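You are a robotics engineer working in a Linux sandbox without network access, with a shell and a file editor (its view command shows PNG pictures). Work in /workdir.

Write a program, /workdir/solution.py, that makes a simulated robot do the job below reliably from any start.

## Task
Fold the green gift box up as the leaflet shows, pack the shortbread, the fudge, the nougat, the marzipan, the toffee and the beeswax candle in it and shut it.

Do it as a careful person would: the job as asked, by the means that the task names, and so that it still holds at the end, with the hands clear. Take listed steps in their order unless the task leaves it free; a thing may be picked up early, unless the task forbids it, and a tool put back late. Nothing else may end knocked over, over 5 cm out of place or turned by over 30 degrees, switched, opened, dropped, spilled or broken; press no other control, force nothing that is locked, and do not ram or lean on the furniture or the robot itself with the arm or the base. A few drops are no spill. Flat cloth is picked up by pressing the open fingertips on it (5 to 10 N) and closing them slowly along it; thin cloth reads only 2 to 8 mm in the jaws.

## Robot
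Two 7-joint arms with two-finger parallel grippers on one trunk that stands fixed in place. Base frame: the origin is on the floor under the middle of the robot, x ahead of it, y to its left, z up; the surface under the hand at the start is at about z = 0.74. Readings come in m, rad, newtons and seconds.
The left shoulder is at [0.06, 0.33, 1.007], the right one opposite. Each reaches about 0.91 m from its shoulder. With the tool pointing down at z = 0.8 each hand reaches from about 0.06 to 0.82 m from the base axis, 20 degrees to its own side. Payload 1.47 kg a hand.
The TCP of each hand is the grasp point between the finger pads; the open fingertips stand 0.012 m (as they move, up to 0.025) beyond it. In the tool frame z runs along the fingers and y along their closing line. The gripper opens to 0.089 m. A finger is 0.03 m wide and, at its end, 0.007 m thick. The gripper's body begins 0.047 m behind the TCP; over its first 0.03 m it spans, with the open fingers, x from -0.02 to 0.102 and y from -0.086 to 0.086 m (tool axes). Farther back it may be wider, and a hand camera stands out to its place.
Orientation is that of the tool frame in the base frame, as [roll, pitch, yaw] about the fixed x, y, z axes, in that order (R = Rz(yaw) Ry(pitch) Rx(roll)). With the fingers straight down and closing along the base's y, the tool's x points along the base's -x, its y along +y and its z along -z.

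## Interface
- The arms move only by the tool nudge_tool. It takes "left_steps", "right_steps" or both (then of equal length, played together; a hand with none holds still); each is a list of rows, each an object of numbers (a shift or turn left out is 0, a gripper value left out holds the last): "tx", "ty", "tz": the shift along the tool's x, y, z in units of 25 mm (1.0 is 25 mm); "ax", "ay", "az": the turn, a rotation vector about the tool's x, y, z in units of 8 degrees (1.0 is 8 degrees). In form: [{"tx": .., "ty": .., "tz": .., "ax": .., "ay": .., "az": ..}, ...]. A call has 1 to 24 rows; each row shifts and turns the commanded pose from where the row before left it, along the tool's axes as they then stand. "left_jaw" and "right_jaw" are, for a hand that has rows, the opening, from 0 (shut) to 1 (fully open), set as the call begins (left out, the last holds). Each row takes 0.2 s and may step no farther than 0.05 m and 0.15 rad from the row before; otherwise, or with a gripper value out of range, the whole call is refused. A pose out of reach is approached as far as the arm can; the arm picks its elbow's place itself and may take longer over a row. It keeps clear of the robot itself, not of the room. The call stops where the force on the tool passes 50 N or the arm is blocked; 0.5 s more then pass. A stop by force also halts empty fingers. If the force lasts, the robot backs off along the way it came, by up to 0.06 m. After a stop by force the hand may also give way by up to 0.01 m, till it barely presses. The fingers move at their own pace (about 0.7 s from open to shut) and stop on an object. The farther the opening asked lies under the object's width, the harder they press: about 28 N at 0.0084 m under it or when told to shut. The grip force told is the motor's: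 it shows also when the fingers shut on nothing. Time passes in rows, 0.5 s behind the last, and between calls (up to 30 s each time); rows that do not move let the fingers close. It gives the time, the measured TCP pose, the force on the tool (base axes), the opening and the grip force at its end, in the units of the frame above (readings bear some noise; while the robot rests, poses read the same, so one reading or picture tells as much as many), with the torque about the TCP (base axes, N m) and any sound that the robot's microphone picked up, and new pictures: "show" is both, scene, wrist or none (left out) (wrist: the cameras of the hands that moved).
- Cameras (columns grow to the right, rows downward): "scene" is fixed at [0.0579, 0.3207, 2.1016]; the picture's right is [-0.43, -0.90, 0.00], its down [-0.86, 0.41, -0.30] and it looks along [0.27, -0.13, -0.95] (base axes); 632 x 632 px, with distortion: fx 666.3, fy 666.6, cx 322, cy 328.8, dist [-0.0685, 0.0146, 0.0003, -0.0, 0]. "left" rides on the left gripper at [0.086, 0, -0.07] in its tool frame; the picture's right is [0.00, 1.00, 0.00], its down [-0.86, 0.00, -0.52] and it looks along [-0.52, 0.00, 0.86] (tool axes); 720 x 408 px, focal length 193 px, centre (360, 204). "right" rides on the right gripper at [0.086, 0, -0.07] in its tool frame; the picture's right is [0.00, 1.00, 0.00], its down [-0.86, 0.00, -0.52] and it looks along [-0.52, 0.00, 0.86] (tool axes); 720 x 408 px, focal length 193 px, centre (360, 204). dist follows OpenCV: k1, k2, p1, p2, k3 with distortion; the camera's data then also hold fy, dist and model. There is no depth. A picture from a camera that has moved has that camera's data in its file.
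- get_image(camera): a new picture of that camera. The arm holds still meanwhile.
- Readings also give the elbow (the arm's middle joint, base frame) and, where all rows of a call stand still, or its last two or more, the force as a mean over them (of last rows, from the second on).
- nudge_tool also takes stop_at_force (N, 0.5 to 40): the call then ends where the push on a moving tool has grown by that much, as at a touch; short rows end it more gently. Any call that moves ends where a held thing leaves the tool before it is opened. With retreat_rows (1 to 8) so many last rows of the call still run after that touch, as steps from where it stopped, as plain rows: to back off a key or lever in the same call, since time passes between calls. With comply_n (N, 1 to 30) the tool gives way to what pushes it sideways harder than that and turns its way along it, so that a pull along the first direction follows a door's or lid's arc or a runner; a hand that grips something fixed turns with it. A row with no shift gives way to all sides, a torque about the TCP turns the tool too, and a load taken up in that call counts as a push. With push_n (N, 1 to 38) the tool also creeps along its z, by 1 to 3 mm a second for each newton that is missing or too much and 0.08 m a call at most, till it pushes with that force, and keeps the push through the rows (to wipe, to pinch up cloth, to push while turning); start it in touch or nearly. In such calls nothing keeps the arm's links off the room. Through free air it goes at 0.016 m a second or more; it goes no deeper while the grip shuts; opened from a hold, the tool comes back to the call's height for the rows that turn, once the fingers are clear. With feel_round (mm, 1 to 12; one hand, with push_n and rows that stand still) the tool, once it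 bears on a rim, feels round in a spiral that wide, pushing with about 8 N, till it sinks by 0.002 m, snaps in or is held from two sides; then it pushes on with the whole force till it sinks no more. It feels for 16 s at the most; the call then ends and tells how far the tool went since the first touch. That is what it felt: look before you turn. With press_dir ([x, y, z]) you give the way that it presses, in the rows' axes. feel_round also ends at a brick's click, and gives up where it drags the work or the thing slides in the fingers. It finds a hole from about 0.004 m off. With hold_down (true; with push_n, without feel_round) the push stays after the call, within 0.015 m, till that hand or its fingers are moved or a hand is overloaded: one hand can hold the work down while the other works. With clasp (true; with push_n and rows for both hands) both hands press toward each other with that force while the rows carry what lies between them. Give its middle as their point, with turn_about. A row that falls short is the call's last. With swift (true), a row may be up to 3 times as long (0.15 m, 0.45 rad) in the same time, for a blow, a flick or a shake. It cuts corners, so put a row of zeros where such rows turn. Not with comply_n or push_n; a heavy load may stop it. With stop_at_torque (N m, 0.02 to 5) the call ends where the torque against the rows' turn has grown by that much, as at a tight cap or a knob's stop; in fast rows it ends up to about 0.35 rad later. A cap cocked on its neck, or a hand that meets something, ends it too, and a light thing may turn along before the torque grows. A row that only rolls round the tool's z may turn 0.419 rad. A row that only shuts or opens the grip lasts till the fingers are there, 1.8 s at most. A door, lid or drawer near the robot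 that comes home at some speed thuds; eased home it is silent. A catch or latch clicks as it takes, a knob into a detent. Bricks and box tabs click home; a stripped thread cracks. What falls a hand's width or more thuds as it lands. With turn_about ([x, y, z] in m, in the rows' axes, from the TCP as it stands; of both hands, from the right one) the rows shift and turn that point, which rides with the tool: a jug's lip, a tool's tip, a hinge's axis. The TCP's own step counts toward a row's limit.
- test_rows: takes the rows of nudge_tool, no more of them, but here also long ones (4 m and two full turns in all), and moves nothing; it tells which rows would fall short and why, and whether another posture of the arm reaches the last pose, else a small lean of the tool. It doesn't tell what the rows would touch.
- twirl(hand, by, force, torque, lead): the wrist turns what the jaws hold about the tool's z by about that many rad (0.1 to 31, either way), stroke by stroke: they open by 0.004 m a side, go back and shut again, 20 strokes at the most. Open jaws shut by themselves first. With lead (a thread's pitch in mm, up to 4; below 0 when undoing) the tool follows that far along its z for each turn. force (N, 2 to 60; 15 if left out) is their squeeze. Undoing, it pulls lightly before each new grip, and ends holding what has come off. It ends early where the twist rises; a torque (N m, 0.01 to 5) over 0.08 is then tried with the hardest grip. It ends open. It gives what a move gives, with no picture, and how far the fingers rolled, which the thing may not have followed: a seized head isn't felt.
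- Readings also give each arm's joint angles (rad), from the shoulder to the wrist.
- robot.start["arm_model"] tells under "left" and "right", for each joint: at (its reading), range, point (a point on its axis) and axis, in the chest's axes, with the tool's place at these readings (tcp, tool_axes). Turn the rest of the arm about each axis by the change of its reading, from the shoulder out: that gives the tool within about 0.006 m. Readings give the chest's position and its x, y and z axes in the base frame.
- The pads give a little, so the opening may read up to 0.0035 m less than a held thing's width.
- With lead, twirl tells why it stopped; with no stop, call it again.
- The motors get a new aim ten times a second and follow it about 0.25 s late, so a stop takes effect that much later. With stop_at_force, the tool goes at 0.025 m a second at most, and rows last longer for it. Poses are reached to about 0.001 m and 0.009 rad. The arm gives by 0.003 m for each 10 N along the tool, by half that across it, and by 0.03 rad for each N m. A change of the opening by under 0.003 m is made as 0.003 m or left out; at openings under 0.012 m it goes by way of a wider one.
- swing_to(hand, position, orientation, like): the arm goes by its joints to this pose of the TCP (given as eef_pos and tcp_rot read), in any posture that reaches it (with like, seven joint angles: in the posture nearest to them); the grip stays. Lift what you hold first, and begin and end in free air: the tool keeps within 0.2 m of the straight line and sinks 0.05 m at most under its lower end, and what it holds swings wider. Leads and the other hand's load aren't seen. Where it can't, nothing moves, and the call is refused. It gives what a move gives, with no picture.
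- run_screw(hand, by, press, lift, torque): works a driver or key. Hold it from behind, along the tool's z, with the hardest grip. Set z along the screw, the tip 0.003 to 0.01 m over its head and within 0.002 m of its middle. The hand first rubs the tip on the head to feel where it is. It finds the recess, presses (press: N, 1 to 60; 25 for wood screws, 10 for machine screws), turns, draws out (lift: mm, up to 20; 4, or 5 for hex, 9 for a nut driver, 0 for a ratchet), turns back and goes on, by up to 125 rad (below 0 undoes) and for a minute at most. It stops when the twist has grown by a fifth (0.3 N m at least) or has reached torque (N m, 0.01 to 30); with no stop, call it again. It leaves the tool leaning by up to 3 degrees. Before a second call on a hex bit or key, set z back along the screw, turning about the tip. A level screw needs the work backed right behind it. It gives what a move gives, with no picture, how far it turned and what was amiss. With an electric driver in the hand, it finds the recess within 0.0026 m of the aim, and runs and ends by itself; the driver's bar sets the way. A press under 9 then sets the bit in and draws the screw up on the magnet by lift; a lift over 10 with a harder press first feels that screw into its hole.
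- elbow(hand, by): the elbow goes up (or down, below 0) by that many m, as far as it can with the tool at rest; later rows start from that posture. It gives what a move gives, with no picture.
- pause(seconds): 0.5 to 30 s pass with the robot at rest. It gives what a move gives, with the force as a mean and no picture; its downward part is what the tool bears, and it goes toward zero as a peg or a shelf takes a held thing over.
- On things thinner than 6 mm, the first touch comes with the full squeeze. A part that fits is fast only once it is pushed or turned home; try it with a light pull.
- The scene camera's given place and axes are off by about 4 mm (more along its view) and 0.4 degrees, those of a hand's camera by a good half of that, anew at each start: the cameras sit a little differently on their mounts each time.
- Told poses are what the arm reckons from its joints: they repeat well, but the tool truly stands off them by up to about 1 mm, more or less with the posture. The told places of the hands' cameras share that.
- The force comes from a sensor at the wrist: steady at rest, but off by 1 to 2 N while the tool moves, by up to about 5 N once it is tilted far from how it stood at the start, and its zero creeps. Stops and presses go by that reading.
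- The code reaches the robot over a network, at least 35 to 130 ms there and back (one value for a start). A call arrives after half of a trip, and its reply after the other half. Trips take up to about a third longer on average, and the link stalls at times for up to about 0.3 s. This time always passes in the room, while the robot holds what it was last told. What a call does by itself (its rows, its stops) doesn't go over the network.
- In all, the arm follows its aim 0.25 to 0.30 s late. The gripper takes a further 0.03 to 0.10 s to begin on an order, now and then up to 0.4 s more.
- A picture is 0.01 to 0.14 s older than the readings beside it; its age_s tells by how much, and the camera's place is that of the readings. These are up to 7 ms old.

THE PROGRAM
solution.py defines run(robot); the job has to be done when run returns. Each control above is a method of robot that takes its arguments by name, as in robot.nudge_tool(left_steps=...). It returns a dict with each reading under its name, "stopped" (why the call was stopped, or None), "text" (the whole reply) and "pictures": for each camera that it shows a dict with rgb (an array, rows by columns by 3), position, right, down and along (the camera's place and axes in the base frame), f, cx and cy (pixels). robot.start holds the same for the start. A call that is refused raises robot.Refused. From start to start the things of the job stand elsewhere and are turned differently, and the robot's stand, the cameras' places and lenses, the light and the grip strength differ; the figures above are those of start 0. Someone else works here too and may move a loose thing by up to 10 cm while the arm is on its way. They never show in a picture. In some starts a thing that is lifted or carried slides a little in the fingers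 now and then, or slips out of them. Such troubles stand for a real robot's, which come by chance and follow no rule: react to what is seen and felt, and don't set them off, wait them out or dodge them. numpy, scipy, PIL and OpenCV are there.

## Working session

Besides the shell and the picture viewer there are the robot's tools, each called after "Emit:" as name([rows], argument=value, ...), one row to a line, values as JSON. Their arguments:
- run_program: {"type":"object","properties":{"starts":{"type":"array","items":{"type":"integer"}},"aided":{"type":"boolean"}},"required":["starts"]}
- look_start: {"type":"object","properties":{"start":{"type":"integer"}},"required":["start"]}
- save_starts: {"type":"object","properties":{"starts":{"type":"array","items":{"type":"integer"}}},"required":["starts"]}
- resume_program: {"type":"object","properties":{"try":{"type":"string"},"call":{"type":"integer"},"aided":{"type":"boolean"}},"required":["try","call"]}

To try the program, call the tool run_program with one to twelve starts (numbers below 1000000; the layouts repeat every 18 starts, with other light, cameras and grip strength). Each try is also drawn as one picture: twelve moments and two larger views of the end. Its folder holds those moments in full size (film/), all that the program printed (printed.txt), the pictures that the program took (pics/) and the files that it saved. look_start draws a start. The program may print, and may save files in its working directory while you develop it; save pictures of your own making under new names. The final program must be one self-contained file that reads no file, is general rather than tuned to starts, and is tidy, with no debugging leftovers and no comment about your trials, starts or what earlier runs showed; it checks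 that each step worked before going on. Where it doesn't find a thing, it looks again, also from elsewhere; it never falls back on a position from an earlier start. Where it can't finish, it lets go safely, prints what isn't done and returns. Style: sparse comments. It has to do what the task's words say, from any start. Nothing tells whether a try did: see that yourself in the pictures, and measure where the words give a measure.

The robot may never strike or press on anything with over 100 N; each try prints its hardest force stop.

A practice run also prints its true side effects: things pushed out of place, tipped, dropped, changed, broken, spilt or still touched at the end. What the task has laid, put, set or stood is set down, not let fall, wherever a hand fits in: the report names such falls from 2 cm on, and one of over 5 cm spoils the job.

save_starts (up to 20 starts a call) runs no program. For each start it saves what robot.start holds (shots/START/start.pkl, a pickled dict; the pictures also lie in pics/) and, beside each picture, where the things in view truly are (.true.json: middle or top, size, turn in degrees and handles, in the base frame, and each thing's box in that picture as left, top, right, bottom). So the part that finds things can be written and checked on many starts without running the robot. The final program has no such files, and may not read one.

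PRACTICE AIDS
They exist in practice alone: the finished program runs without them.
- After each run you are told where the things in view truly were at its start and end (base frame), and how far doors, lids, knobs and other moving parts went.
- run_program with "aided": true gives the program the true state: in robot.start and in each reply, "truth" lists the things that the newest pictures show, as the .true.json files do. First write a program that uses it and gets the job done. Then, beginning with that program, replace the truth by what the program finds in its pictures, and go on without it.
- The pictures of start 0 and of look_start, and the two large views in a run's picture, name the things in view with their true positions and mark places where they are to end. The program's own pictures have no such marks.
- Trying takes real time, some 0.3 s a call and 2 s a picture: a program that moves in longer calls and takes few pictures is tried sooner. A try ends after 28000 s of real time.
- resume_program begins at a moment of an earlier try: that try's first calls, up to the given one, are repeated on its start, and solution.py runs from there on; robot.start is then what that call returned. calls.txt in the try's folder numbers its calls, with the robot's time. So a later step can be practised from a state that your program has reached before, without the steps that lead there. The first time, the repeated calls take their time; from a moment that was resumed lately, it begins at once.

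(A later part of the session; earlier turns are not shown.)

Emit:
run_program(starts=[4,21,26,20,24,28,33,34,35,36,41,47], aided=true)

```text
start 4: the program ran to its end; ended at 1031 s after 646 calls; force stops 1, the hardest at 50 N; side effects: none; picture: runs/041_start4/film.png
truly, at the start (base frame, m): green gift box middle [0.393, 0.248, 0.741], turned -6.0 degrees; shortbread middle [0.273, -0.192, 0.75], turned 72.0 degrees; green gift box inside top [0.394, 0.249, 0.743], turned -6.0 degrees; fudge middle [0.299, -0.007, 0.75], turned -24.0 degrees; nougat middle [0.394, -0.115, 0.75], turned 68.0 degrees; marzipan middle [0.299, -0.088, 0.749], turned -65.0 degrees; toffee middle [0.389, -0.196, 0.749], turned -166.0 degrees; beeswax candle middle [0.446, -0.025, 0.75], turned 1.0 degrees; green gift box front wall middle [0.384, 0.147, 0.741], turned to -0.0 degrees (shut 90.0, open 0.0); green gift box wall top middle [0.381, 0.12, 0.741], turned to -0.0 degrees (shut 90.0, open 0.0); green gift box right front ear middle [0.504, 0.134, 0.741], turned to -0.0 degrees (shut 90.0, open 0.0); brushroll leaflet middle [0.645, -0.111, 0.873], turned 87.0 degrees; green gift box inner wall middle [0.378, 0.093, 0.741], turned to -0.0 degrees (shut 90.0, open 0.0); green gift box right side middle [0.514, 0.236, 0.741], turned to 0.0 degrees (shut 90.0, open 0.0); orange flat plug middle [0.401, -0.261, 0.745], turned -93.0 degrees; green gift box left front ear middle [0.264, 0.157, 0.741], turned to -0.0 degrees (shut 90.0, open 0.0)
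truly, at the end (base frame, m): orange flat plug middle [0.401, -0.261, 0.745], turned -93.0 degrees; orange round plug middle [0.399, -0.307, 0.746], turned -93.0 degrees; orange charging lead middle [0.301, -0.278, 0.742]; red flat plug middle [0.396, -0.36, 0.745], turned -93.0 degrees; red charging lead middle [0.296, -0.378, 0.742]; red round plug middle [0.394, -0.406, 0.746], turned -93.0 degrees; yellow flat plug middle [0.391, -0.46, 0.745], turned -93.0 degrees; green gift box wall top middle [0.41, 0.035, 0.79], turned to 87.9 degrees (shut 90.0, open 0.0); green gift box front wall middle [0.41, 0.032, 0.766], turned to 89.4 degrees (shut 90.0, open 0.0); green gift box inner wall middle [0.41, 0.039, 0.766], turned to 91.3 degrees (shut 90.0, open 0.0); green gift box lid flap middle [0.409, 0.043, 0.771], turned to 87.3 degrees (shut 90.0, open 0.0); brushroll leaflet middle [0.645, -0.111, 0.873], turned 87.0 degrees; green gift box right front ear middle [0.477, 0.039, 0.766], turned to 89.6 degrees (shut 90.0, open 0.0); gift box leaflet middle [0.67, 0.339, 0.873], turned -92.0 degrees; green gift box back wall middle [0.4, 0.186, 0.766], turned to 87.3 degrees (shut 90.0, open 0.0); green gift box left side middle [0.309, 0.102, 0.766], turned to 89.2 degrees (shut 90.0, open 0.0)
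truly, parts that move: green gift box front wall turns from 90 (shut) to 0 (open) degrees: -0 at the start, -0 to 90.6 on the way, 89.4 at the end; green gift box wall top turns from 90 (shut) to 0 (open) degrees: -0 at the start, -0 to 88.3 on the way, 87.9 at the end; green gift box right front ear turns from 90 (shut) to 0 (open) degrees: -0 at the start, -68.3 to 156.9 on the way, 89.6 at the end; green gift box inner wall turns from 90 (shut) to 0 (open) degrees: -0 at the start, -0 to 127.9 on the way, 91.3 at the end; green gift box right side turns from 90 (shut) to 0 (open) degrees: 0 at the start, 0 to 157.8 on the way, 89.2 at the end; green gift box left front ear turns from 90 (shut) to 0 (open) degrees: -0 at the start, -70.3 to 155.5 on the way, 89.6 at the end; green gift box back wall turns from 90 (shut) to 0 (open) degrees: -0 at the start, -0.2 to 90.6 on the way, 87.3 at the end; green gift box right back ear turns from 90 (shut) to 0 (open) degrees: 0 at the start, -68.3 to 162 on the way, 89.4 at the end

start 21: the program ran to its end; ended at 761 s after 490 calls; force stops 0; side effects: none; picture: runs/041_start21/film.png
truly, at the start (base frame, m): green gift box middle [0.421, 0.12, 0.741], turned 6.0 degrees; shortbread middle [0.309, -0.157, 0.75], turned 174.0 degrees; green gift box inside top [0.421, 0.122, 0.743], turned 6.0 degrees; fudge middle [0.313, -0.075, 0.75], turned -84.0 degrees; nougat middle [0.259, -0.07, 0.75], turned -96.0 degrees; marzipan middle [0.376, -0.163, 0.749], turned 100.0 degrees; toffee middle [0.414, -0.238, 0.749], turned -97.0 degrees; beeswax candle middle [0.287, -0.229, 0.75], turned 101.0 degrees; green gift box right side middle [0.541, 0.132, 0.741], turned to 0.0 degrees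 (shut 90.0, open 0.0); orange flat plug middle [0.403, -0.343, 0.745], turned -95.0 degrees; green gift box right front ear middle [0.551, 0.031, 0.741], turned to -0.0 degrees (shut 90.0, open 0.0); orange round plug middle [0.4, -0.389, 0.746], turned -95.0 degrees; green gift box front wall middle [0.431, 0.02, 0.741], turned to -0.0 degrees (shut 90.0, open 0.0); red flat plug middle [0.395, -0.443, 0.745], turned -95.0 degrees; green gift box wall top middle [0.434, -0.007, 0.741], turned to -0.0 degrees (shut 90.0, open 0.0); green gift box right back ear middle [0.531, 0.232, 0.741], turned to 0.0 degrees (shut 90.0, open 0.0)
truly, at the end (base frame, m): green gift box middle [0.436, 0.075, 0.741], turned 7.0 degrees; orange flat plug middle [0.403, -0.343, 0.745], turned -95.0 degrees; orange charging lead middle [0.303, -0.358, 0.742]; orange round plug middle [0.4, -0.389, 0.746], turned -95.0 degrees; red flat plug middle [0.395, -0.443, 0.745], turned -95.0 degrees; red charging lead middle [0.295, -0.458, 0.742]; green gift box wall top middle [0.444, 0.002, 0.79], turned to 87.6 degrees (shut 90.0, open 0.0); red round plug middle [0.392, -0.488, 0.746], turned -95.0 degrees; green gift box front wall middle [0.445, -0.002, 0.766], turned to 89.4 degrees (shut 90.0, open 0.0); green gift box inner wall middle [0.444, 0.006, 0.766], turned to 91.6 degrees (shut 90.0, open 0.0); green gift box lid flap middle [0.443, 0.01, 0.771], turned to 87.3 degrees (shut 90.0, open 0.0); brushroll leaflet middle [0.653, -0.2, 0.873], turned 85.0 degrees; green gift box right front ear middle [0.511, 0.01, 0.766], turned to 89.6 degrees (shut 90.0, open 0.0); yellow flat plug middle [0.387, -0.542, 0.745], turned -95.0 degrees; green gift box left side middle [0.34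, 0.064, 0.766], turned to 89.2 degrees (shut 90.0, open 0.0); green gift box left lid wing middle [0.345, 0.068, 0.772], turned to 92.3 degrees (shut 90.0, open 0.0)
truly, parts that move: green gift box right side turns from 90 (shut) to 0 (open) degrees: 0 at the start, 0 to 157.3 on the way, 89.2 at the end; green gift box right front ear turns from 90 (shut) to 0 (open) degrees: -0 at the start, -66.3 to 155.9 on the way, 89.6 at the end; green gift box front wall turns from 90 (shut) to 0 (open) degrees: -0 at the start, -0 to 90.7 on the way, 89.4 at the end; green gift box wall top turns from 90 (shut) to 0 (open) degrees: -0 at the start, -0 to 88.2 on the way, 87.6 at the end; green gift box right back ear turns from 90 (shut) to 0 (open) degrees: 0 at the start, -66.2 to 162 on the way, 89.4 at the end; green gift box right lid wing turns from 90 (shut) to 0 (open) degrees: 0 at the start, 0 to 167.4 on the way, 94.4 at the end; green gift box lid turns from 90 (shut) to 0 (open) degrees: 0 at the start, 0 to 92.2 on the way, 92.2 at the end; green gift box lid flap turns from 90 (shut) to 0 (open) degrees: 0 at the start, 0 to 101.9 on the way, 87.3 at the end

start 26: the program ran to its end; ended at 754 s after 482 calls; force stops 0; side effects: none; picture: runs/041_start26/film.png
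truly, at the start (base frame, m): green gift box middle [0.426, 0.052, 0.741], turned 3.0 degrees; shortbread middle [0.489, -0.342, 0.75], turned 96.0 degrees; green gift box inside top [0.426, 0.054, 0.743], turned 3.0 degrees; fudge middle [0.3, -0.162, 0.75], turned -94.0 degrees; nougat middle [0.543, -0.184, 0.75], turned 91.0 degrees; marzipan middle [0.46, -0.255, 0.749], turned -175.0 degrees; toffee middle [0.328, -0.364, 0.749], turned 43.0 degrees; beeswax candle middle [0.39, -0.208, 0.75], turned 15.0 degrees; green gift box front wall middle [0.432, -0.049, 0.741], turned to -0.0 degrees (shut 90.0, open 0.0); green gift box wall top middle [0.433, -0.076, 0.741], turned to -0.0 degrees (shut 90.0, open 0.0); green gift box right front ear middle [0.552, -0.044, 0.741], turned to -0.0 degrees (shut 90.0, open 0.0); green gift box inner wall middle [0.435, -0.103, 0.741], turned to 0.0 degrees (shut 90.0, open 0.0); green gift box right side middle [0.547, 0.059, 0.741], turned to 0.0 degrees (shut 90.0, open 0.0); green gift box left front ear middle [0.311, -0.057, 0.741], turned to -0.0 degrees (shut 90.0, open 0.0); green gift box left side middle [0.306, 0.045, 0.741], turned to -0.0 degrees (shut 90.0, open 0.0); green gift box back wall middle [0.42, 0.152, 0.741], turned to -0.0 degrees (shut 90.0, open 0.0)
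truly, at the end (base frame, m): green gift box wall top middle [0.451, -0.039, 0.79], turned to 86.5 degrees (shut 90.0, open 0.0); green gift box front wall middle [0.451, -0.042, 0.766], turned to 89.4 degrees (shut 90.0, open 0.0); orange charging lead middle [0.365, -0.46, 0.742]; green gift box inner wall middle [0.451, -0.035, 0.766], turned to 92.6 degrees (shut 90.0, open 0.0); green gift box lid flap middle [0.451, -0.03, 0.771], turned to 87.4 degrees (shut 90.0, open 0.0); orange flat plug middle [0.465, -0.444, 0.745], turned -94.0 degrees; green gift box right front ear middle [0.519, -0.034, 0.766], turned to 89.6 degrees (shut 90.0, open 0.0); orange round plug middle [0.462, -0.49, 0.746], turned -94.0 degrees; green gift box left side middle [0.35, 0.028, 0.766], turned to 89.1 degrees (shut 90.0, open 0.0); green gift box left lid wing middle [0.355, 0.032, 0.772], turned to 93.1 degrees (shut 90.0, open 0.0); green gift box lid middle [0.446, 0.042, 0.79], turned to 92.1 degrees (shut 90.0, open 0.0); red flat plug middle [0.458, -0.544, 0.745], turned -94.0 degrees; red charging lead middle [0.358, -0.56, 0.742]; brushroll leaflet middle [0.712, -0.299, 0.873], turned 86.0 degrees; green gift box right lid wing middle [0.537, 0.045, 0.772], turned to 92.9 degrees (shut 90.0, open 0.0); green gift box right side middle [0.543, 0.041, 0.766], turned to 89.1 degrees (shut 90.0, open 0.0)
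truly, parts that move: green gift box front wall turns from 90 (shut) to 0 (open) degrees: -0 at the start, -0 to 91.2 on the way, 89.4 at the end; green gift box wall top turns from 90 (shut) to 0 (open) degrees: -0 at the start, -0 to 87.5 on the way, 86.5 at the end; green gift box right front ear turns from 90 (shut) to 0 (open) degrees: -0 at the start, -61.4 to 158.4 on the way, 89.6 at the end; green gift box inner wall turns from 90 (shut) to 0 (open) degrees: 0 at the start, 0 to 125.6 on the way, 92.6 at the end; green gift box right side turns from 90 (shut) to 0 (open) degrees: 0 at the start, 0 to 155.9 on the way, 89.1 at the end; green gift box left front ear turns from 90 (shut) to 0 (open) degrees: -0 at the start, -73.1 to 156.3 on the way, 89.6 at the end; green gift box left side turns from 90 (shut) to 0 (open) degrees: -0 at the start, -0 to 159.3 on the way, 89.1 at the end; green gift box back wall turns from 90 (shut) to 0 (open) degrees: -0 at the start, -0.1 to 90.5 on the way, 87.3 at the end

start 20: the program ran to its end; ended at 300 s after 178 calls; force stops 1, the hardest at 50 N; side effects: none; picture: runs/041_start20/film.png
truly, at the start (base frame, m): green gift box middle [0.363, 0.218, 0.741], turned 9.0 degrees; shortbread middle [0.418, -0.008, 0.75], turned -18.0 degrees; green gift box inside top [0.363, 0.22, 0.743], turned 9.0 degrees; fudge middle [0.33, -0.045, 0.75], turned 142.0 degrees; nougat middle [0.365, -0.179, 0.75], turned -70.0 degrees; marzipan middle [0.43, -0.073, 0.749], turned -168.0 degrees; toffee middle [0.435, -0.15, 0.749], turned -155.0 degrees; beeswax candle middle [0.281, -0.147, 0.75], turned 12.0 degrees; green gift box right side middle [0.482, 0.238, 0.741], turned to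 0.0 degrees (shut 90.0, open 0.0); green gift box front wall middle [0.38, 0.119, 0.741], turned to -0.0 degrees (shut 90.0, open 0.0); green gift box right front ear middle [0.499, 0.136, 0.741], turned to -0.0 degrees (shut 90.0, open 0.0); orange flat plug middle [0.437, -0.225, 0.745], turned -90.0 degrees; orange round plug middle [0.438, -0.271, 0.746], turned -90.0 degrees; green gift box wall top middle [0.384, 0.092, 0.741], turned to -0.0 degrees (shut 90.0, open 0.0); orange charging lead middle [0.338, -0.249, 0.742]; red flat plug middle [0.438, -0.325, 0.745], turned -90.0 degrees
truly, at the end (base frame, m): green gift box middle [0.354, 0.162, 0.742], turned 8.0 degrees; shortbread middle [0.418, -0.008, 0.75], turned -18.0 degrees; green gift box inside top [0.354, 0.164, 0.743], turned 8.0 degrees; fudge middle [0.33, -0.045, 0.75], turned 142.0 degrees; nougat middle [0.365, -0.179, 0.75], turned -70.0 degrees; marzipan middle [0.43, -0.073, 0.749], turned -168.0 degrees; toffee middle [0.435, -0.15, 0.749], turned -155.0 degrees; beeswax candle middle [0.281, -0.147, 0.75], turned 12.0 degrees; green gift box inner wall middle [0.368, 0.07, 0.801], turned to 72.5 degrees (shut 90.0, open 0.0); green gift box wall top middle [0.37, 0.055, 0.782], turned to 13.0 degrees (shut 90.0, open 0.0); green gift box right front ear middle [0.433, 0.098, 0.767], turned to 85.5 degrees (shut 90.0, open 0.0); green gift box lid flap middle [0.312, 0.444, 0.774], turned to 1.3 degrees (shut 90.0, open 0.0); green gift box front wall middle [0.368, 0.071, 0.76], turned to 50.9 degrees (shut 90.0, open 0.0); green gift box lid middle [0.326, 0.355, 0.758], turned to 6.4 degrees (shut 90.0, open 0.0); green gift box left front ear middle [0.298, 0.078, 0.766], turned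 to 86.1 degrees (shut 90.0, open 0.0); green gift box right side middle [0.451, 0.177, 0.766], turned to 87.8 degrees (shut 90.0, open 0.0)
truly, parts that move: green gift box right side turns from 90 (shut) to 0 (open) degrees: 0 at the start, 0 to 158.4 on the way, 87.8 at the end; green gift box front wall turns from 90 (shut) to 0 (open) degrees: -0 at the start, -0 to 90.7 on the way, 50.9 at the end; green gift box right front ear turns from 90 (shut) to 0 (open) degrees: -0 at the start, -70.3 to 158.9 on the way, 85.5 at the end; green gift box wall top turns from 90 (shut) to 0 (open) degrees: -0 at the start, -0 to 33.7 on the way, 13 at the end; green gift box right back ear turns from 90 (shut) to 0 (open) degrees: 0 at the start, -70.2 to 162.7 on the way, 85.7 at the end; green gift box back wall turns from 90 (shut) to 0 (open) degrees: -0 at the start, -0 to 13 on the way, 13 at the end; green gift box right lid wing turns from 90 (shut) to 0 (open) degrees: 0 at the start, 0 to 0.2 on the way, 0.2 at the end; green gift box lid turns from 90 (shut) to 0 (open) degrees: 0 at the start, 0 to 24 on the way, 6.4 at the end
Not done: locking the front wall and all that follows (the box is not recognised).

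start 24: the program ran to its end; ended at 778 s after 489 calls; force stops 0; side effects: none; picture: runs/041_start24/film.png
truly, at the start (base frame, m): green gift box middle [0.477, 0.224, 0.741], turned 16.0 degrees; shortbread middle [0.45, -0.14, 0.75], turned -149.0 degrees; green gift box inside top [0.477, 0.225, 0.743], turned 16.0 degrees; fudge middle [0.403, -0.004, 0.75], turned -49.0 degrees; nougat middle [0.49, -0.02, 0.75], turned -113.0 degrees; marzipan middle [0.298, -0.092, 0.749], turned 99.0 degrees; toffee middle [0.531, -0.13, 0.749], turned 142.0 degrees; beeswax candle middle [0.369, -0.086, 0.75], turned -67.0 degrees; orange flat plug middle [0.473, -0.264, 0.745], turned -95.0 degrees; orange round plug middle [0.47, -0.31, 0.746], turned -95.0 degrees; orange charging lead middle [0.373, -0.279, 0.742]; brushroll leaflet middle [0.722, -0.121, 0.873], turned 85.0 degrees; red flat plug middle [0.465, -0.363, 0.745], turned -95.0 degrees; red round plug middle [0.462, -0.409, 0.746], turned -95.0 degrees; red charging lead middle [0.365, -0.379, 0.742]; green gift box left side middle [0.362, 0.19, 0.741], turned to -0.0 degrees (shut 90.0, open 0.0)
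truly, at the end (base frame, m): orange charging lead middle [0.373, -0.279, 0.742]; orange flat plug middle [0.473, -0.264, 0.745], turned -95.0 degrees; orange round plug middle [0.47, -0.31, 0.746], turned -95.0 degrees; red charging lead middle [0.365, -0.379, 0.742]; red flat plug middle [0.465, -0.363, 0.745], turned -95.0 degrees; green gift box wall top middle [0.504, 0.056, 0.79], turned to 86.8 degrees (shut 90.0, open 0.0); green gift box front wall middle [0.505, 0.053, 0.766], turned to 89.4 degrees (shut 90.0, open 0.0); green gift box inner wall middle [0.503, 0.06, 0.766], turned to 92.4 degrees (shut 90.0, open 0.0); green gift box lid flap middle [0.502, 0.064, 0.771], turned to 87.3 degrees (shut 90.0, open 0.0); green gift box back wall middle [0.469, 0.203, 0.766], turned to 87.3 degrees (shut 90.0, open 0.0); green gift box left side middle [0.393, 0.105, 0.766], turned to 89.1 degrees (shut 90.0, open 0.0); green gift box left lid wing middle [0.398, 0.11, 0.772], turned to 94.3 degrees (shut 90.0, open 0.0); green gift box right back ear middle [0.538, 0.215, 0.766], turned to 89.4 degrees (shut 90.0, open 0.0); brushroll leaflet middle [0.722, -0.121, 0.873], turned 85.0 degrees; green gift box right front ear middle [0.57, 0.072, 0.766], turned to 89.6 degrees (shut 90.0, open 0.0); green gift box lid middle [0.485, 0.135, 0.79], turned to 92.2 degrees (shut 90.0, open 0.0)
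truly, parts that move: green gift box left side turns from 90 (shut) to 0 (open) degrees: -0 at the start, -0 to 158.8 on the way, 89.1 at the end; green gift box left back ear turns from 90 (shut) to 0 (open) degrees: 0 at the start, -71.6 to 159.9 on the way, 89.4 at the end; green gift box back wall turns from 90 (shut) to 0 (open) degrees: -0 at the start, -0.1 to 90.5 on the way, 87.3 at the end; green gift box left front ear turns from 90 (shut) to 0 (open) degrees: -0 at the start, -71.6 to 158.9 on the way, 89.6 at the end; green gift box front wall turns from 90 (shut) to 0 (open) degrees: -0 at the start, -0 to 90.6 on the way, 89.4 at the end; green gift box lid turns from 90 (shut) to 0 (open) degrees: 0 at the start, -0.3 to 92.2 on the way, 92.2 at the end; green gift box right back ear turns from 90 (shut) to 0 (open) degrees: 0 at the start, -65.2 to 160.4 on the way, 89.4 at the end; green gift box right lid wing turns from 90 (shut) to 0 (open) degrees: 0 at the start, 0 to 167.4 on the way, 94.6 at the end

start 28: the program ran to its end; ended at 786 s after 495 calls; force stops 0; side effects: none; picture: runs/041_start28/film.png
truly, at the start (base frame, m): green gift box middle [0.367, 0.178, 0.741], turned -4.0 degrees; shortbread middle [0.367, -0.261, 0.75], turned 132.0 degrees; green gift box inside top [0.368, 0.18, 0.743], turned -4.0 degrees; fudge middle [0.27, -0.115, 0.75], turned 99.0 degrees; nougat middle [0.416, -0.073, 0.75], turned -156.0 degrees; marzipan middle [0.339, -0.072, 0.749], turned -76.0 degrees; toffee middle [0.464, -0.201, 0.749], turned 78.0 degrees; beeswax candle middle [0.246, -0.261, 0.75], turned -135.0 degrees; green gift box right front ear middle [0.48, 0.067, 0.741], turned to -0.0 degrees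 (shut 90.0, open 0.0); green gift box right side middle [0.488, 0.169, 0.741], turned to 0.0 degrees (shut 90.0, open 0.0); green gift box front wall middle [0.36, 0.077, 0.741], turned to -0.0 degrees (shut 90.0, open 0.0); green gift box wall top middle [0.358, 0.05, 0.741], turned to -0.0 degrees (shut 90.0, open 0.0); green gift box inner wall middle [0.357, 0.023, 0.741], turned to 0.0 degrees (shut 90.0, open 0.0); green gift box right back ear middle [0.495, 0.269, 0.741], turned to 0.0 degrees (shut 90.0, open 0.0); gift box leaflet middle [0.658, 0.259, 0.873], turned -86.0 degrees; green gift box back wall middle [0.375, 0.279, 0.741], turned to -0.0 degrees (shut 90.0, open 0.0)
truly, at the end (base frame, m): green gift box middle [0.398, 0.069, 0.741], turned 5.0 degrees; orange flat plug middle [0.412, -0.351, 0.745], turned -91.0 degrees; orange charging lead middle [0.313, -0.373, 0.742]; orange round plug middle [0.412, -0.397, 0.746], turned -91.0 degrees; red flat plug middle [0.411, -0.451, 0.745], turned -91.0 degrees; green gift box wall top middle [0.404, -0.004, 0.79], turned to 87.0 degrees (shut 90.0, open 0.0); green gift box front wall middle [0.405, -0.007, 0.766], turned to 89.4 degrees (shut 90.0, open 0.0); red charging lead middle [0.311, -0.473, 0.742]; green gift box inner wall middle [0.404, 0.0, 0.766], turned to 92.1 degrees (shut 90.0, open 0.0); green gift box lid flap middle [0.404, 0.004, 0.771], turned to 87.2 degrees (shut 90.0, open 0.0); red round plug middle [0.41, -0.497, 0.746], turned -91.0 degrees; brushroll leaflet middle [0.65, -0.192, 0.873], turned 89.0 degrees; green gift box right front ear middle [0.472, 0.002, 0.766], turned to 89.6 degrees (shut 90.0, open 0.0); green gift box lid middle [0.398, 0.076, 0.79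], turned to 92.3 degrees (shut 90.0, open 0.0); green gift box left side middle [0.302, 0.061, 0.766], turned to 89.2 degrees (shut 90.0, open 0.0); green gift box left lid wing middle [0.307, 0.066, 0.772], turned to 92.3 degrees (shut 90.0, open 0.0)
truly, parts that move: green gift box right front ear turns from 90 (shut) to 0 (open) degrees: -0 at the start, -68.9 to 157.2 on the way, 89.6 at the end; green gift box right side turns from 90 (shut) to 0 (open) degrees: 0 at the start, 0 to 158 on the way, 89.1 at the end; green gift box front wall turns from 90 (shut) to 0 (open) degrees: -0 at the start, -0 to 90.9 on the way, 89.4 at the end; green gift box wall top turns from 90 (shut) to 0 (open) degrees: -0 at the start, -0 to 87.1 on the way, 87 at the end; green gift box inner wall turns from 90 (shut) to 0 (open) degrees: 0 at the start, -1 to 127.1 on the way, 92.1 at the end; green gift box right back ear turns from 90 (shut) to 0 (open) degrees: 0 at the start, -68.9 to 159.5 on the way, 89.4 at the end; green gift box back wall turns from 90 (shut) to 0 (open) degrees: -0 at the start, -0.1 to 90.5 on the way, 87.3 at the end; green gift box right lid wing turns from 90 (shut) to 0 (open) degrees: 0 at the start, 0 to 167.6 on the way, 94.3 at the end

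start 33: the program ran to its end; ended at 760 s after 484 calls; force stops 1, the hardest at 50 N; side effects: none; picture: runs/041_start33/film.png
truly, at the start (base frame, m): green gift box middle [0.452, 0.079, 0.741], turned -24.0 degrees; shortbread middle [0.416, -0.241, 0.75], turned 169.0 degrees; green gift box inside top [0.452, 0.081, 0.743], turned -24.0 degrees; fudge middle [0.328, -0.165, 0.75], turned 46.0 degrees; nougat middle [0.376, -0.299, 0.75], turned 12.0 degrees; marzipan middle [0.474, -0.158, 0.749], turned 22.0 degrees; toffee middle [0.498, -0.289, 0.749], turned -83.0 degrees; beeswax candle middle [0.548, -0.173, 0.75], turned 122.0 degrees; green gift box left side middle [0.341, 0.128, 0.741], turned to -0.0 degrees (shut 90.0, open 0.0); green gift box left front ear middle [0.3, 0.034, 0.741], turned to -0.0 degrees (shut 90.0, open 0.0); green gift box front wall middle [0.411, -0.013, 0.741], turned to -0.0 degrees (shut 90.0, open 0.0); green gift box left back ear middle [0.382, 0.22, 0.741], turned to 0.0 degrees (shut 90.0, open 0.0); green gift box wall top middle [0.4, -0.038, 0.741], turned to -0.0 degrees (shut 90.0, open 0.0); orange flat plug middle [0.448, -0.405, 0.745], turned -94.0 degrees; green gift box back wall middle [0.492, 0.172, 0.741], turned to -0.0 degrees (shut 90.0, open 0.0); orange charging lead middle [0.348, -0.421, 0.742]
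truly, at the end (base frame, m): green gift box middle [0.445, 0.04, 0.741], turned 7.0 degrees; green gift box inside top [0.445, 0.041, 0.743], turned 7.0 degrees; orange charging lead middle [0.348, -0.421, 0.742]; orange flat plug middle [0.448, -0.405, 0.745], turned -94.0 degrees; green gift box wall top middle [0.453, -0.033, 0.79], turned to 88.6 degrees (shut 90.0, open 0.0); green gift box front wall middle [0.454, -0.037, 0.766], turned to 89.4 degrees (shut 90.0, open 0.0); orange round plug middle [0.445, -0.451, 0.746], turned -94.0 degrees; green gift box inner wall middle [0.453, -0.03, 0.766], turned to 90.6 degrees (shut 90.0, open 0.0); green gift box lid flap middle [0.452, -0.025, 0.771], turned to 87.2 degrees (shut 90.0, open 0.0); green gift box right front ear middle [0.521, -0.025, 0.766], turned to 89.6 degrees (shut 90.0, open 0.0); green gift box left side middle [0.349, 0.028, 0.766], turned to 89.2 degrees (shut 90.0, open 0.0); green gift box left lid wing middle [0.354, 0.033, 0.772], turned to 94.5 degrees (shut 90.0, open 0.0); red flat plug middle [0.441, -0.505, 0.745], turned -94.0 degrees; red charging lead middle [0.341, -0.521, 0.742]; green gift box lid middle [0.444, 0.047, 0.79], turned to 92.3 degrees (shut 90.0, open 0.0); brushroll leaflet middle [0.695, -0.261, 0.873], turned 86.0 degrees
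truly, parts that move: green gift box left side turns from 90 (shut) to 0 (open) degrees: -0 at the start, -0 to 159.5 on the way, 89.2 at the end; green gift box left front ear turns from 90 (shut) to 0 (open) degrees: -0 at the start, -73.9 to 160.6 on the way, 89.6 at the end; green gift box front wall turns from 90 (shut) to 0 (open) degrees: -0 at the start, -0 to 90.8 on the way, 89.4 at the end; green gift box left back ear turns from 90 (shut) to 0 (open) degrees: 0 at the start, -73.9 to 161.9 on the way, 89.4 at the end; green gift box wall top turns from 90 (shut) to 0 (open) degrees: -0 at the start, -0 to 88.9 on the way, 88.6 at the end; green gift box back wall turns from 90 (shut) to 0 (open) degrees: -0 at the start, -0.1 to 90.5 on the way, 87.3 at the end; green gift box left lid wing turns from 90 (shut) to 0 (open) degrees: 0 at the start, 0 to 170.3 on the way, 94.5 at the end; green gift box lid turns from 90 (shut) to 0 (open) degrees: 0 at the start, -0.1 to 92.4 on the way, 92.3 at the end

start 34: the program ran to its end; ended at 818 s after 503 calls; force stops 0; side effects: none; picture: runs/041_start34/film.png
truly, at the start (base frame, m): green gift box middle [0.551, 0.208, 0.741], turned 0.0 degrees; shortbread middle [0.464, -0.029, 0.75], turned 80.0 degrees; green gift box inside top [0.551, 0.21, 0.743], turned 0.0 degrees; fudge middle [0.589, -0.153, 0.75], turned 135.0 degrees; nougat middle [0.405, -0.154, 0.75], turned 107.0 degrees; marzipan middle [0.493, -0.173, 0.749], turned 4.0 degrees; toffee middle [0.613, -0.02, 0.749], turned -144.0 degrees; beeswax candle middle [0.538, 0.0, 0.75], turned -54.0 degrees; orange charging lead middle [0.413, -0.294, 0.742]; orange flat plug middle [0.513, -0.281, 0.745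], turned -96.0 degrees; orange round plug middle [0.509, -0.327, 0.746], turned -96.0 degrees; green gift box left side middle [0.431, 0.207, 0.741], turned to -0.0 degrees (shut 90.0, open 0.0); red flat plug middle [0.504, -0.381, 0.745], turned -96.0 degrees; red charging lead middle [0.403, -0.394, 0.742]; green gift box inner wall middle [0.552, 0.053, 0.741], turned to 0.0 degrees (shut 90.0, open 0.0); green gift box left front ear middle [0.432, 0.105, 0.741], turned to -0.0 degrees (shut 90.0, open 0.0)
truly, at the end (base frame, m): orange charging lead middle [0.413, -0.294, 0.742]; red charging lead middle [0.403, -0.394, 0.742]; orange flat plug middle [0.513, -0.281, 0.745], turned -96.0 degrees; orange round plug middle [0.509, -0.327, 0.746], turned -96.0 degrees; red flat plug middle [0.504, -0.381, 0.745], turned -96.0 degrees; red round plug middle [0.499, -0.427, 0.746], turned -96.0 degrees; yellow flat plug middle [0.494, -0.48, 0.745], turned -96.0 degrees; green gift box wall top middle [0.521, 0.049, 0.79], turned to 87.5 degrees (shut 90.0, open 0.0); green gift box front wall middle [0.521, 0.046, 0.766], turned to 89.4 degrees (shut 90.0, open 0.0); green gift box inner wall middle [0.521, 0.053, 0.766], turned to 91.7 degrees (shut 90.0, open 0.0); green gift box lid flap middle [0.52, 0.058, 0.771], turned to 87.4 degrees (shut 90.0, open 0.0); green gift box back wall middle [0.506, 0.2, 0.766], turned to 87.3 degrees (shut 90.0, open 0.0); green gift box left side middle [0.417, 0.113, 0.766], turned to 89.2 degrees (shut 90.0, open 0.0); green gift box left lid wing middle [0.422, 0.117, 0.772], turned to 92.3 degrees (shut 90.0, open 0.0); green gift box right front ear middle [0.588, 0.056, 0.766], turned to 89.6 degrees (shut 90.0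, open 0.0); green gift box right back ear middle [0.576, 0.203, 0.766], turned to 89.4 degrees (shut 90.0, open 0.0)
truly, parts that move: green gift box left side turns from 90 (shut) to 0 (open) degrees: -0 at the start, -0 to 158.9 on the way, 89.2 at the end; green gift box inner wall turns from 90 (shut) to 0 (open) degrees: 0 at the start, 0 to 125.7 on the way, 91.7 at the end; green gift box left front ear turns from 90 (shut) to 0 (open) degrees: -0 at the start, -72 to 158.2 on the way, 89.6 at the end; green gift box left back ear turns from 90 (shut) to 0 (open) degrees: 0 at the start, -71.9 to 161 on the way, 89.4 at the end; green gift box front wall turns from 90 (shut) to 0 (open) degrees: -0 at the start, -0 to 90.6 on the way, 89.4 at the end; green gift box back wall turns from 90 (shut) to 0 (open) degrees: 0 at the start, -0.1 to 90.5 on the way, 87.3 at the end; green gift box left lid wing turns from 90 (shut) to 0 (open) degrees: 0 at the start, 0 to 164.9 on the way, 92.3 at the end; green gift box lid turns from 90 (shut) to 0 (open) degrees: 0 at the start, 0 to 92.2 on the way, 92.2 at the end

start 35: the program ran to its end; ended at 830 s after 482 calls; force stops 0; side effects: none; picture: runs/041_start35/film.png
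truly, at the start (base frame, m): green gift box middle [0.4, 0.229, 0.741], turned 2.0 degrees; shortbread middle [0.398, -0.234, 0.75], turned 108.0 degrees; green gift box inside top [0.4, 0.23, 0.743], turned 2.0 degrees; fudge middle [0.319, -0.107, 0.75], turned -61.0 degrees; nougat middle [0.514, -0.124, 0.75], turned 62.0 degrees; marzipan middle [0.348, -0.012, 0.749], turned 172.0 degrees; toffee middle [0.322, -0.212, 0.749], turned 161.0 degrees; beeswax candle middle [0.395, -0.095, 0.75], turned 140.0 degrees; brushroll leaflet middle [0.666, -0.126, 0.873], turned 91.0 degrees; orange flat plug middle [0.433, -0.292, 0.745], turned -89.0 degrees; orange round plug middle [0.434, -0.338, 0.746], turned -89.0 degrees; green gift box front wall middle [0.404, 0.128, 0.741], turned to -0.0 degrees (shut 90.0, open 0.0); green gift box wall top middle [0.405, 0.101, 0.741], turned to -0.0 degrees (shut 90.0, open 0.0); green gift box right side middle [0.521, 0.233, 0.741], turned to 0.0 degrees (shut 90.0, open 0.0); green gift box inner wall middle [0.406, 0.074, 0.741], turned to -0.0 degrees (shut 90.0, open 0.0); green gift box right front ear middle [0.525, 0.131, 0.741], turned to -0.0 degrees (shut 90.0, open 0.0)
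truly, at the end (base frame, m): orange charging lead middle [0.334, -0.316, 0.742]; orange flat plug middle [0.433, -0.292, 0.745], turned -89.0 degrees; orange round plug middle [0.434, -0.338, 0.746], turned -89.0 degrees; red flat plug middle [0.435, -0.392, 0.745], turned -89.0 degrees; red charging lead middle [0.336, -0.417, 0.742]; red round plug middle [0.436, -0.438, 0.746], turned -89.0 degrees; yellow flat plug middle [0.437, -0.492, 0.745], turned -89.0 degrees; green gift box wall top middle [0.419, 0.039, 0.79], turned to 87.1 degrees (shut 90.0, open 0.0); green gift box front wall middle [0.42, 0.035, 0.766], turned to 89.4 degrees (shut 90.0, open 0.0); green gift box inner wall middle [0.419, 0.042, 0.766], turned to 92.1 degrees (shut 90.0, open 0.0); green gift box lid flap middle [0.419, 0.047, 0.771], turned to 87.3 degrees (shut 90.0, open 0.0); brushroll leaflet middle [0.666, -0.126, 0.873], turned 91.0 degrees; green gift box right front ear middle [0.487, 0.044, 0.766], turned to 89.6 degrees (shut 90.0, open 0.0); green gift box back wall middle [0.407, 0.189, 0.766], turned to 87.3 degrees (shut 90.0, open 0.0); green gift box left side middle [0.317, 0.104, 0.766], turned to 89.2 degrees (shut 90.0, open 0.0); green gift box left lid wing middle [0.322, 0.108, 0.772], turned to 93.5 degrees (shut 90.0, open 0.0)
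truly, parts that move: green gift box front wall turns from 90 (shut) to 0 (open) degrees: -0 at the start, -0 to 90.7 on the way, 89.4 at the end; green gift box wall top turns from 90 (shut) to 0 (open) degrees: -0 at the start, -0 to 88.7 on the way, 87.1 at the end; green gift box right side turns from 90 (shut) to 0 (open) degrees: 0 at the start, 0 to 157.7 on the way, 89.1 at the end; green gift box inner wall turns from 90 (shut) to 0 (open) degrees: -0 at the start, -0 to 125.6 on the way, 92.1 at the end; green gift box right front ear turns from 90 (shut) to 0 (open) degrees: -0 at the start, -68.1 to 159.8 on the way, 89.6 at the end; green gift box back wall turns from 90 (shut) to 0 (open) degrees: -0 at the start, -0.2 to 90.5 on the way, 87.3 at the end; green gift box right back ear turns from 90 (shut) to 0 (open) degrees: 0 at the start, -68.1 to 161.3 on the way, 89.4 at the end; green gift box right lid wing turns from 90 (shut) to 0 (open) degrees: 0 at the start, 0 to 166.6 on the way, 93.5 at the end

start 36: the program ran to its end; ended at 795 s after 499 calls; force stops 0; side effects: none; picture: runs/041_start36/film.png
truly, at the start (base frame, m): green gift box middle [0.46, 0.267, 0.741], turned -1.0 degrees; shortbread middle [0.56, 0.055, 0.75], turned 16.0 degrees; green gift box inside top [0.46, 0.269, 0.743], turned -1.0 degrees; fudge middle [0.412, -0.015, 0.75], turned -56.0 degrees; nougat middle [0.354, 0.07, 0.75], turned 158.0 degrees; marzipan middle [0.368, -0.113, 0.749], turned 147.0 degrees; toffee middle [0.466, -0.151, 0.749], turned -55.0 degrees; beeswax candle middle [0.502, -0.041, 0.75], turned 131.0 degrees; green gift box back wall middle [0.462, 0.368, 0.741], turned to -0.0 degrees (shut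 90.0, open 0.0); green gift box right back ear middle [0.583, 0.364, 0.741], turned to 0.0 degrees (shut 90.0, open 0.0); green gift box right side middle [0.581, 0.264, 0.741], turned to 0.0 degrees (shut 90.0, open 0.0); gift box leaflet middle [0.714, 0.408, 0.873], turned -82.0 degrees; orange flat plug middle [0.543, -0.219, 0.745], turned -84.0 degrees; green gift box lid middle [0.464, 0.463, 0.741], turned to 0.0 degrees (shut 90.0, open 0.0); green gift box right lid wing middle [0.575, 0.464, 0.741], turned to 0.0 degrees (shut 90.0, open 0.0); orange charging lead middle [0.447, -0.252, 0.742]
truly, at the end (base frame, m): green gift box middle [0.483, 0.157, 0.741], turned 11.0 degrees; orange charging lead middle [0.447, -0.252, 0.742]; red charging lead middle [0.458, -0.352, 0.742]; orange flat plug middle [0.543, -0.219, 0.745], turned -84.0 degrees; orange round plug middle [0.548, -0.265, 0.746], turned -84.0 degrees; red flat plug middle [0.554, -0.318, 0.745], turned -84.0 degrees; red round plug middle [0.559, -0.364, 0.746], turned -84.0 degrees; yellow flat plug middle [0.564, -0.418, 0.745], turned -84.0 degrees; green gift box back wall middle [0.468, 0.233, 0.766], turned to 87.3 degrees (shut 90.0, open 0.0); green gift box right back ear middle [0.537, 0.243, 0.766], turned to 89.4 degrees (shut 90.0, open 0.0); gift box leaflet middle [0.714, 0.408, 0.873], turned -82.0 degrees; green gift box wall top middle [0.497, 0.085, 0.79], turned to 86.4 degrees (shut 90.0, open 0.0); green gift box front wall middle [0.497, 0.082, 0.766], turned to 89.4 degrees (shut 90.0, open 0.0); green gift box inner wall middle [0.496, 0.089, 0.766], turned to 92.8 degrees (shut 90.0, open 0.0); green gift box lid flap middle [0.495, 0.093, 0.771], turned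 to 87.3 degrees (shut 90.0, open 0.0); green gift box lid middle [0.481, 0.164, 0.79], turned to 92.2 degrees (shut 90.0, open 0.0)
truly, parts that move: green gift box back wall turns from 90 (shut) to 0 (open) degrees: -0 at the start, -0.5 to 90.5 on the way, 87.3 at the end; green gift box right back ear turns from 90 (shut) to 0 (open) degrees: 0 at the start, -52.8 to 160.2 on the way, 89.4 at the end; green gift box right side turns from 90 (shut) to 0 (open) degrees: 0 at the start, 0 to 153.3 on the way, 89.1 at the end; green gift box lid turns from 90 (shut) to 0 (open) degrees: 0 at the start, 0 to 92.3 on the way, 92.2 at the end; green gift box right lid wing turns from 90 (shut) to 0 (open) degrees: 0 at the start, 0 to 166.8 on the way, 92.8 at the end; green gift box left back ear turns from 90 (shut) to 0 (open) degrees: 0 at the start, -72.3 to 159.1 on the way, 89.4 at the end; green gift box left side turns from 90 (shut) to 0 (open) degrees: -0 at the start, -0 to 159 on the way, 89.1 at the end; green gift box front wall turns from 90 (shut) to 0 (open) degrees: -0 at the start, -0 to 90.7 on the way, 89.4 at the end

start 41: the program ran to its end; ended at 778 s after 517 calls; force stops 1, the hardest at 50 N; side effects: none; picture: runs/041_start41/film.png
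truly, at the start (base frame, m): green gift box middle [0.581, 0.22, 0.741], turned 29.0 degrees; shortbread middle [0.499, -0.187, 0.75], turned -46.0 degrees; green gift box inside top [0.58, 0.222, 0.743], turned 29.0 degrees; fudge middle [0.567, -0.1, 0.75], turned 175.0 degrees; nougat middle [0.707, -0.118, 0.75], turned 145.0 degrees; marzipan middle [0.494, -0.011, 0.749], turned -10.0 degrees; toffee middle [0.571, -0.041, 0.749], turned -109.0 degrees; beeswax candle middle [0.708, 0.018, 0.75], turned -120.0 degrees; green gift box left back ear middle [0.427, 0.25, 0.741], turned to 0.0 degrees (shut 90.0, open 0.0); green gift box left side middle [0.476, 0.162, 0.741], turned to -0.0 degrees (shut 90.0, open 0.0); green gift box left lid wing middle [0.389, 0.342, 0.741], turned to 0.0 degrees (shut 90.0, open 0.0); orange charging lead middle [0.523, -0.258, 0.742]; green gift box back wall middle [0.533, 0.309, 0.741], turned to -0.0 degrees (shut 90.0, open 0.0); green gift box left front ear middle [0.525, 0.072, 0.741], turned to -0.0 degrees (shut 90.0, open 0.0); green gift box lid middle [0.487, 0.392, 0.741], turned to -0.0 degrees (shut 90.0, open 0.0); orange flat plug middle [0.623, -0.238, 0.745], turned -92.0 degrees
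truly, at the end (base frame, m): orange charging lead middle [0.523, -0.258, 0.742]; red charging lead middle [0.52, -0.358, 0.742]; orange round plug middle [0.622, -0.284, 0.746], turned -92.0 degrees; orange flat plug middle [0.623, -0.238, 0.745], turned -92.0 degrees; red flat plug middle [0.62, -0.338, 0.745], turned -92.0 degrees; red round plug middle [0.618, -0.384, 0.746], turned -92.0 degrees; yellow flat plug middle [0.616, -0.438, 0.745], turned -92.0 degrees; green gift box wall top middle [0.539, 0.048, 0.79], turned to 87.3 degrees (shut 90.0, open 0.0); green gift box front wall middle [0.539, 0.045, 0.766], turned to 89.4 degrees (shut 90.0, open 0.0); green gift box inner wall middle [0.538, 0.052, 0.766], turned to 91.9 degrees (shut 90.0, open 0.0); green gift box lid flap middle [0.538, 0.056, 0.771], turned to 87.3 degrees (shut 90.0, open 0.0); green gift box back wall middle [0.527, 0.199, 0.766], turned to 87.3 degrees (shut 90.0, open 0.0); green gift box left side middle [0.436, 0.114, 0.766], turned to 89.1 degrees (shut 90.0, open 0.0); green gift box left lid wing middle [0.441, 0.118, 0.772], turned to 91.4 degrees (shut 90.0, open 0.0); green gift box right front ear middle [0.606, 0.053, 0.766], turned to 89.6 degrees (shut 90.0, open 0.0); green gift box right back ear middle [0.597, 0.2, 0.766], turned to 89.4 degrees (shut 90.0, open 0.0)
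truly, parts that move: green gift box left back ear turns from 90 (shut) to 0 (open) degrees: 0 at the start, -74.6 to 161.8 on the way, 89.4 at the end; green gift box left side turns from 90 (shut) to 0 (open) degrees: -0 at the start, -0 to 159.7 on the way, 89.1 at the end; green gift box left lid wing turns from 90 (shut) to 0 (open) degrees: 0 at the start, -1.2 to 164.6 on the way, 91.4 at the end; green gift box back wall turns from 90 (shut) to 0 (open) degrees: -0 at the start, -0.1 to 90.5 on the way, 87.3 at the end; green gift box left front ear turns from 90 (shut) to 0 (open) degrees: -0 at the start, -74.6 to 158.3 on the way, 89.6 at the end; green gift box lid turns from 90 (shut) to 0 (open) degrees: -0 at the start, -0.1 to 92.1 on the way, 92.1 at the end; green gift box lid flap turns from 90 (shut) to 0 (open) degrees: -0 at the start, -0 to 102 on the way, 87.3 at the end; green gift box right lid wing turns from 90 (shut) to 0 (open) degrees: 0 at the start, 0 to 167.8 on the way, 92.9 at the end

start 47: the program ran to its end; ended at 885 s after 556 calls; force stops 0; side effects: none; picture: runs/041_start47/film.png
truly, at the start (base frame, m): green gift box middle [0.569, 0.21, 0.741], turned 34.0 degrees; shortbread middle [0.523, -0.231, 0.75], turned 151.0 degrees; green gift box inside top [0.568, 0.211, 0.743], turned 34.0 degrees; fudge middle [0.487, -0.125, 0.75], turned 158.0 degrees; nougat middle [0.412, -0.136, 0.75], turned 113.0 degrees; marzipan middle [0.487, -0.019, 0.749], turned -14.0 degrees; toffee middle [0.637, -0.226, 0.749], turned -133.0 degrees; beeswax candle middle [0.617, -0.061, 0.75], turned 61.0 degrees; orange flat plug middle [0.56, -0.316, 0.745], turned -95.0 degrees; orange round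 plug middle [0.557, -0.362, 0.746], turned -95.0 degrees; green gift box left side middle [0.469, 0.143, 0.741], turned to -0.0 degrees (shut 90.0, open 0.0); green gift box left back ear middle [0.414, 0.227, 0.741], turned to 0.0 degrees (shut 90.0, open 0.0); brushroll leaflet middle [0.809, -0.174, 0.873], turned 85.0 degrees; orange charging lead middle [0.46, -0.331, 0.742]; red flat plug middle [0.552, -0.416, 0.745], turned -95.0 degrees; green gift box back wall middle [0.514, 0.294, 0.741], turned to -0.0 degrees (shut 90.0, open 0.0)
truly, at the end (base frame, m): orange charging lead middle [0.46, -0.331, 0.742]; red charging lead middle [0.452, -0.431, 0.742]; orange flat plug middle [0.56, -0.316, 0.745], turned -95.0 degrees; orange round plug middle [0.557, -0.362, 0.746], turned -95.0 degrees; red flat plug middle [0.552, -0.416, 0.745], turned -95.0 degrees; red round plug middle [0.549, -0.462, 0.746], turned -95.0 degrees; green gift box wall top middle [0.512, 0.034, 0.79], turned to 85.6 degrees (shut 90.0, open 0.0); green gift box front wall middle [0.513, 0.031, 0.766], turned to 89.4 degrees (shut 90.0, open 0.0); green gift box inner wall middle [0.512, 0.038, 0.766], turned to 93.5 degrees (shut 90.0, open 0.0); green gift box lid flap middle [0.511, 0.043, 0.771], turned to 87.4 degrees (shut 90.0, open 0.0); yellow flat plug middle [0.544, -0.516, 0.745], turned -95.0 degrees; green gift box left side middle [0.406, 0.094, 0.766], turned to 89.1 degrees (shut 90.0, open 0.0); green gift box left lid wing middle [0.411, 0.099, 0.772], turned to 93.0 degrees (shut 90.0, open 0.0); green gift box right front ear middle [0.579, 0.044, 0.766], turned to 89.6 degrees (shut 90.0, open 0.0); green gift box back wall middle [0.491, 0.184, 0.766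], turned to 87.3 degrees (shut 90.0, open 0.0); green gift box lid middle [0.501, 0.114, 0.79], turned to 92.1 degrees (shut 90.0, open 0.0)
truly, parts that move: green gift box left side turns from 90 (shut) to 0 (open) degrees: -0 at the start, -0 to 158 on the way, 89.1 at the end; green gift box left back ear turns from 90 (shut) to 0 (open) degrees: 0 at the start, -69.1 to 159.3 on the way, 89.4 at the end; green gift box back wall turns from 90 (shut) to 0 (open) degrees: -0 at the start, -0.1 to 90.5 on the way, 87.3 at the end; green gift box left front ear turns from 90 (shut) to 0 (open) degrees: -0 at the start, -69.2 to 157.9 on the way, 89.6 at the end; green gift box lid turns from 90 (shut) to 0 (open) degrees: -0 at the start, -0.1 to 92.2 on the way, 92.1 at the end; green gift box left lid wing turns from 90 (shut) to 0 (open) degrees: 0 at the start, -5.4 to 167 on the way, 93 at the end; green gift box lid flap turns from 90 (shut) to 0 (open) degrees: -0 at the start, -0 to 103.5 on the way, 87.4 at the end; green gift box right lid wing turns from 90 (shut) to 0 (open) degrees: 0 at the start, 0 to 167.5 on the way, 94.2 at the end
```

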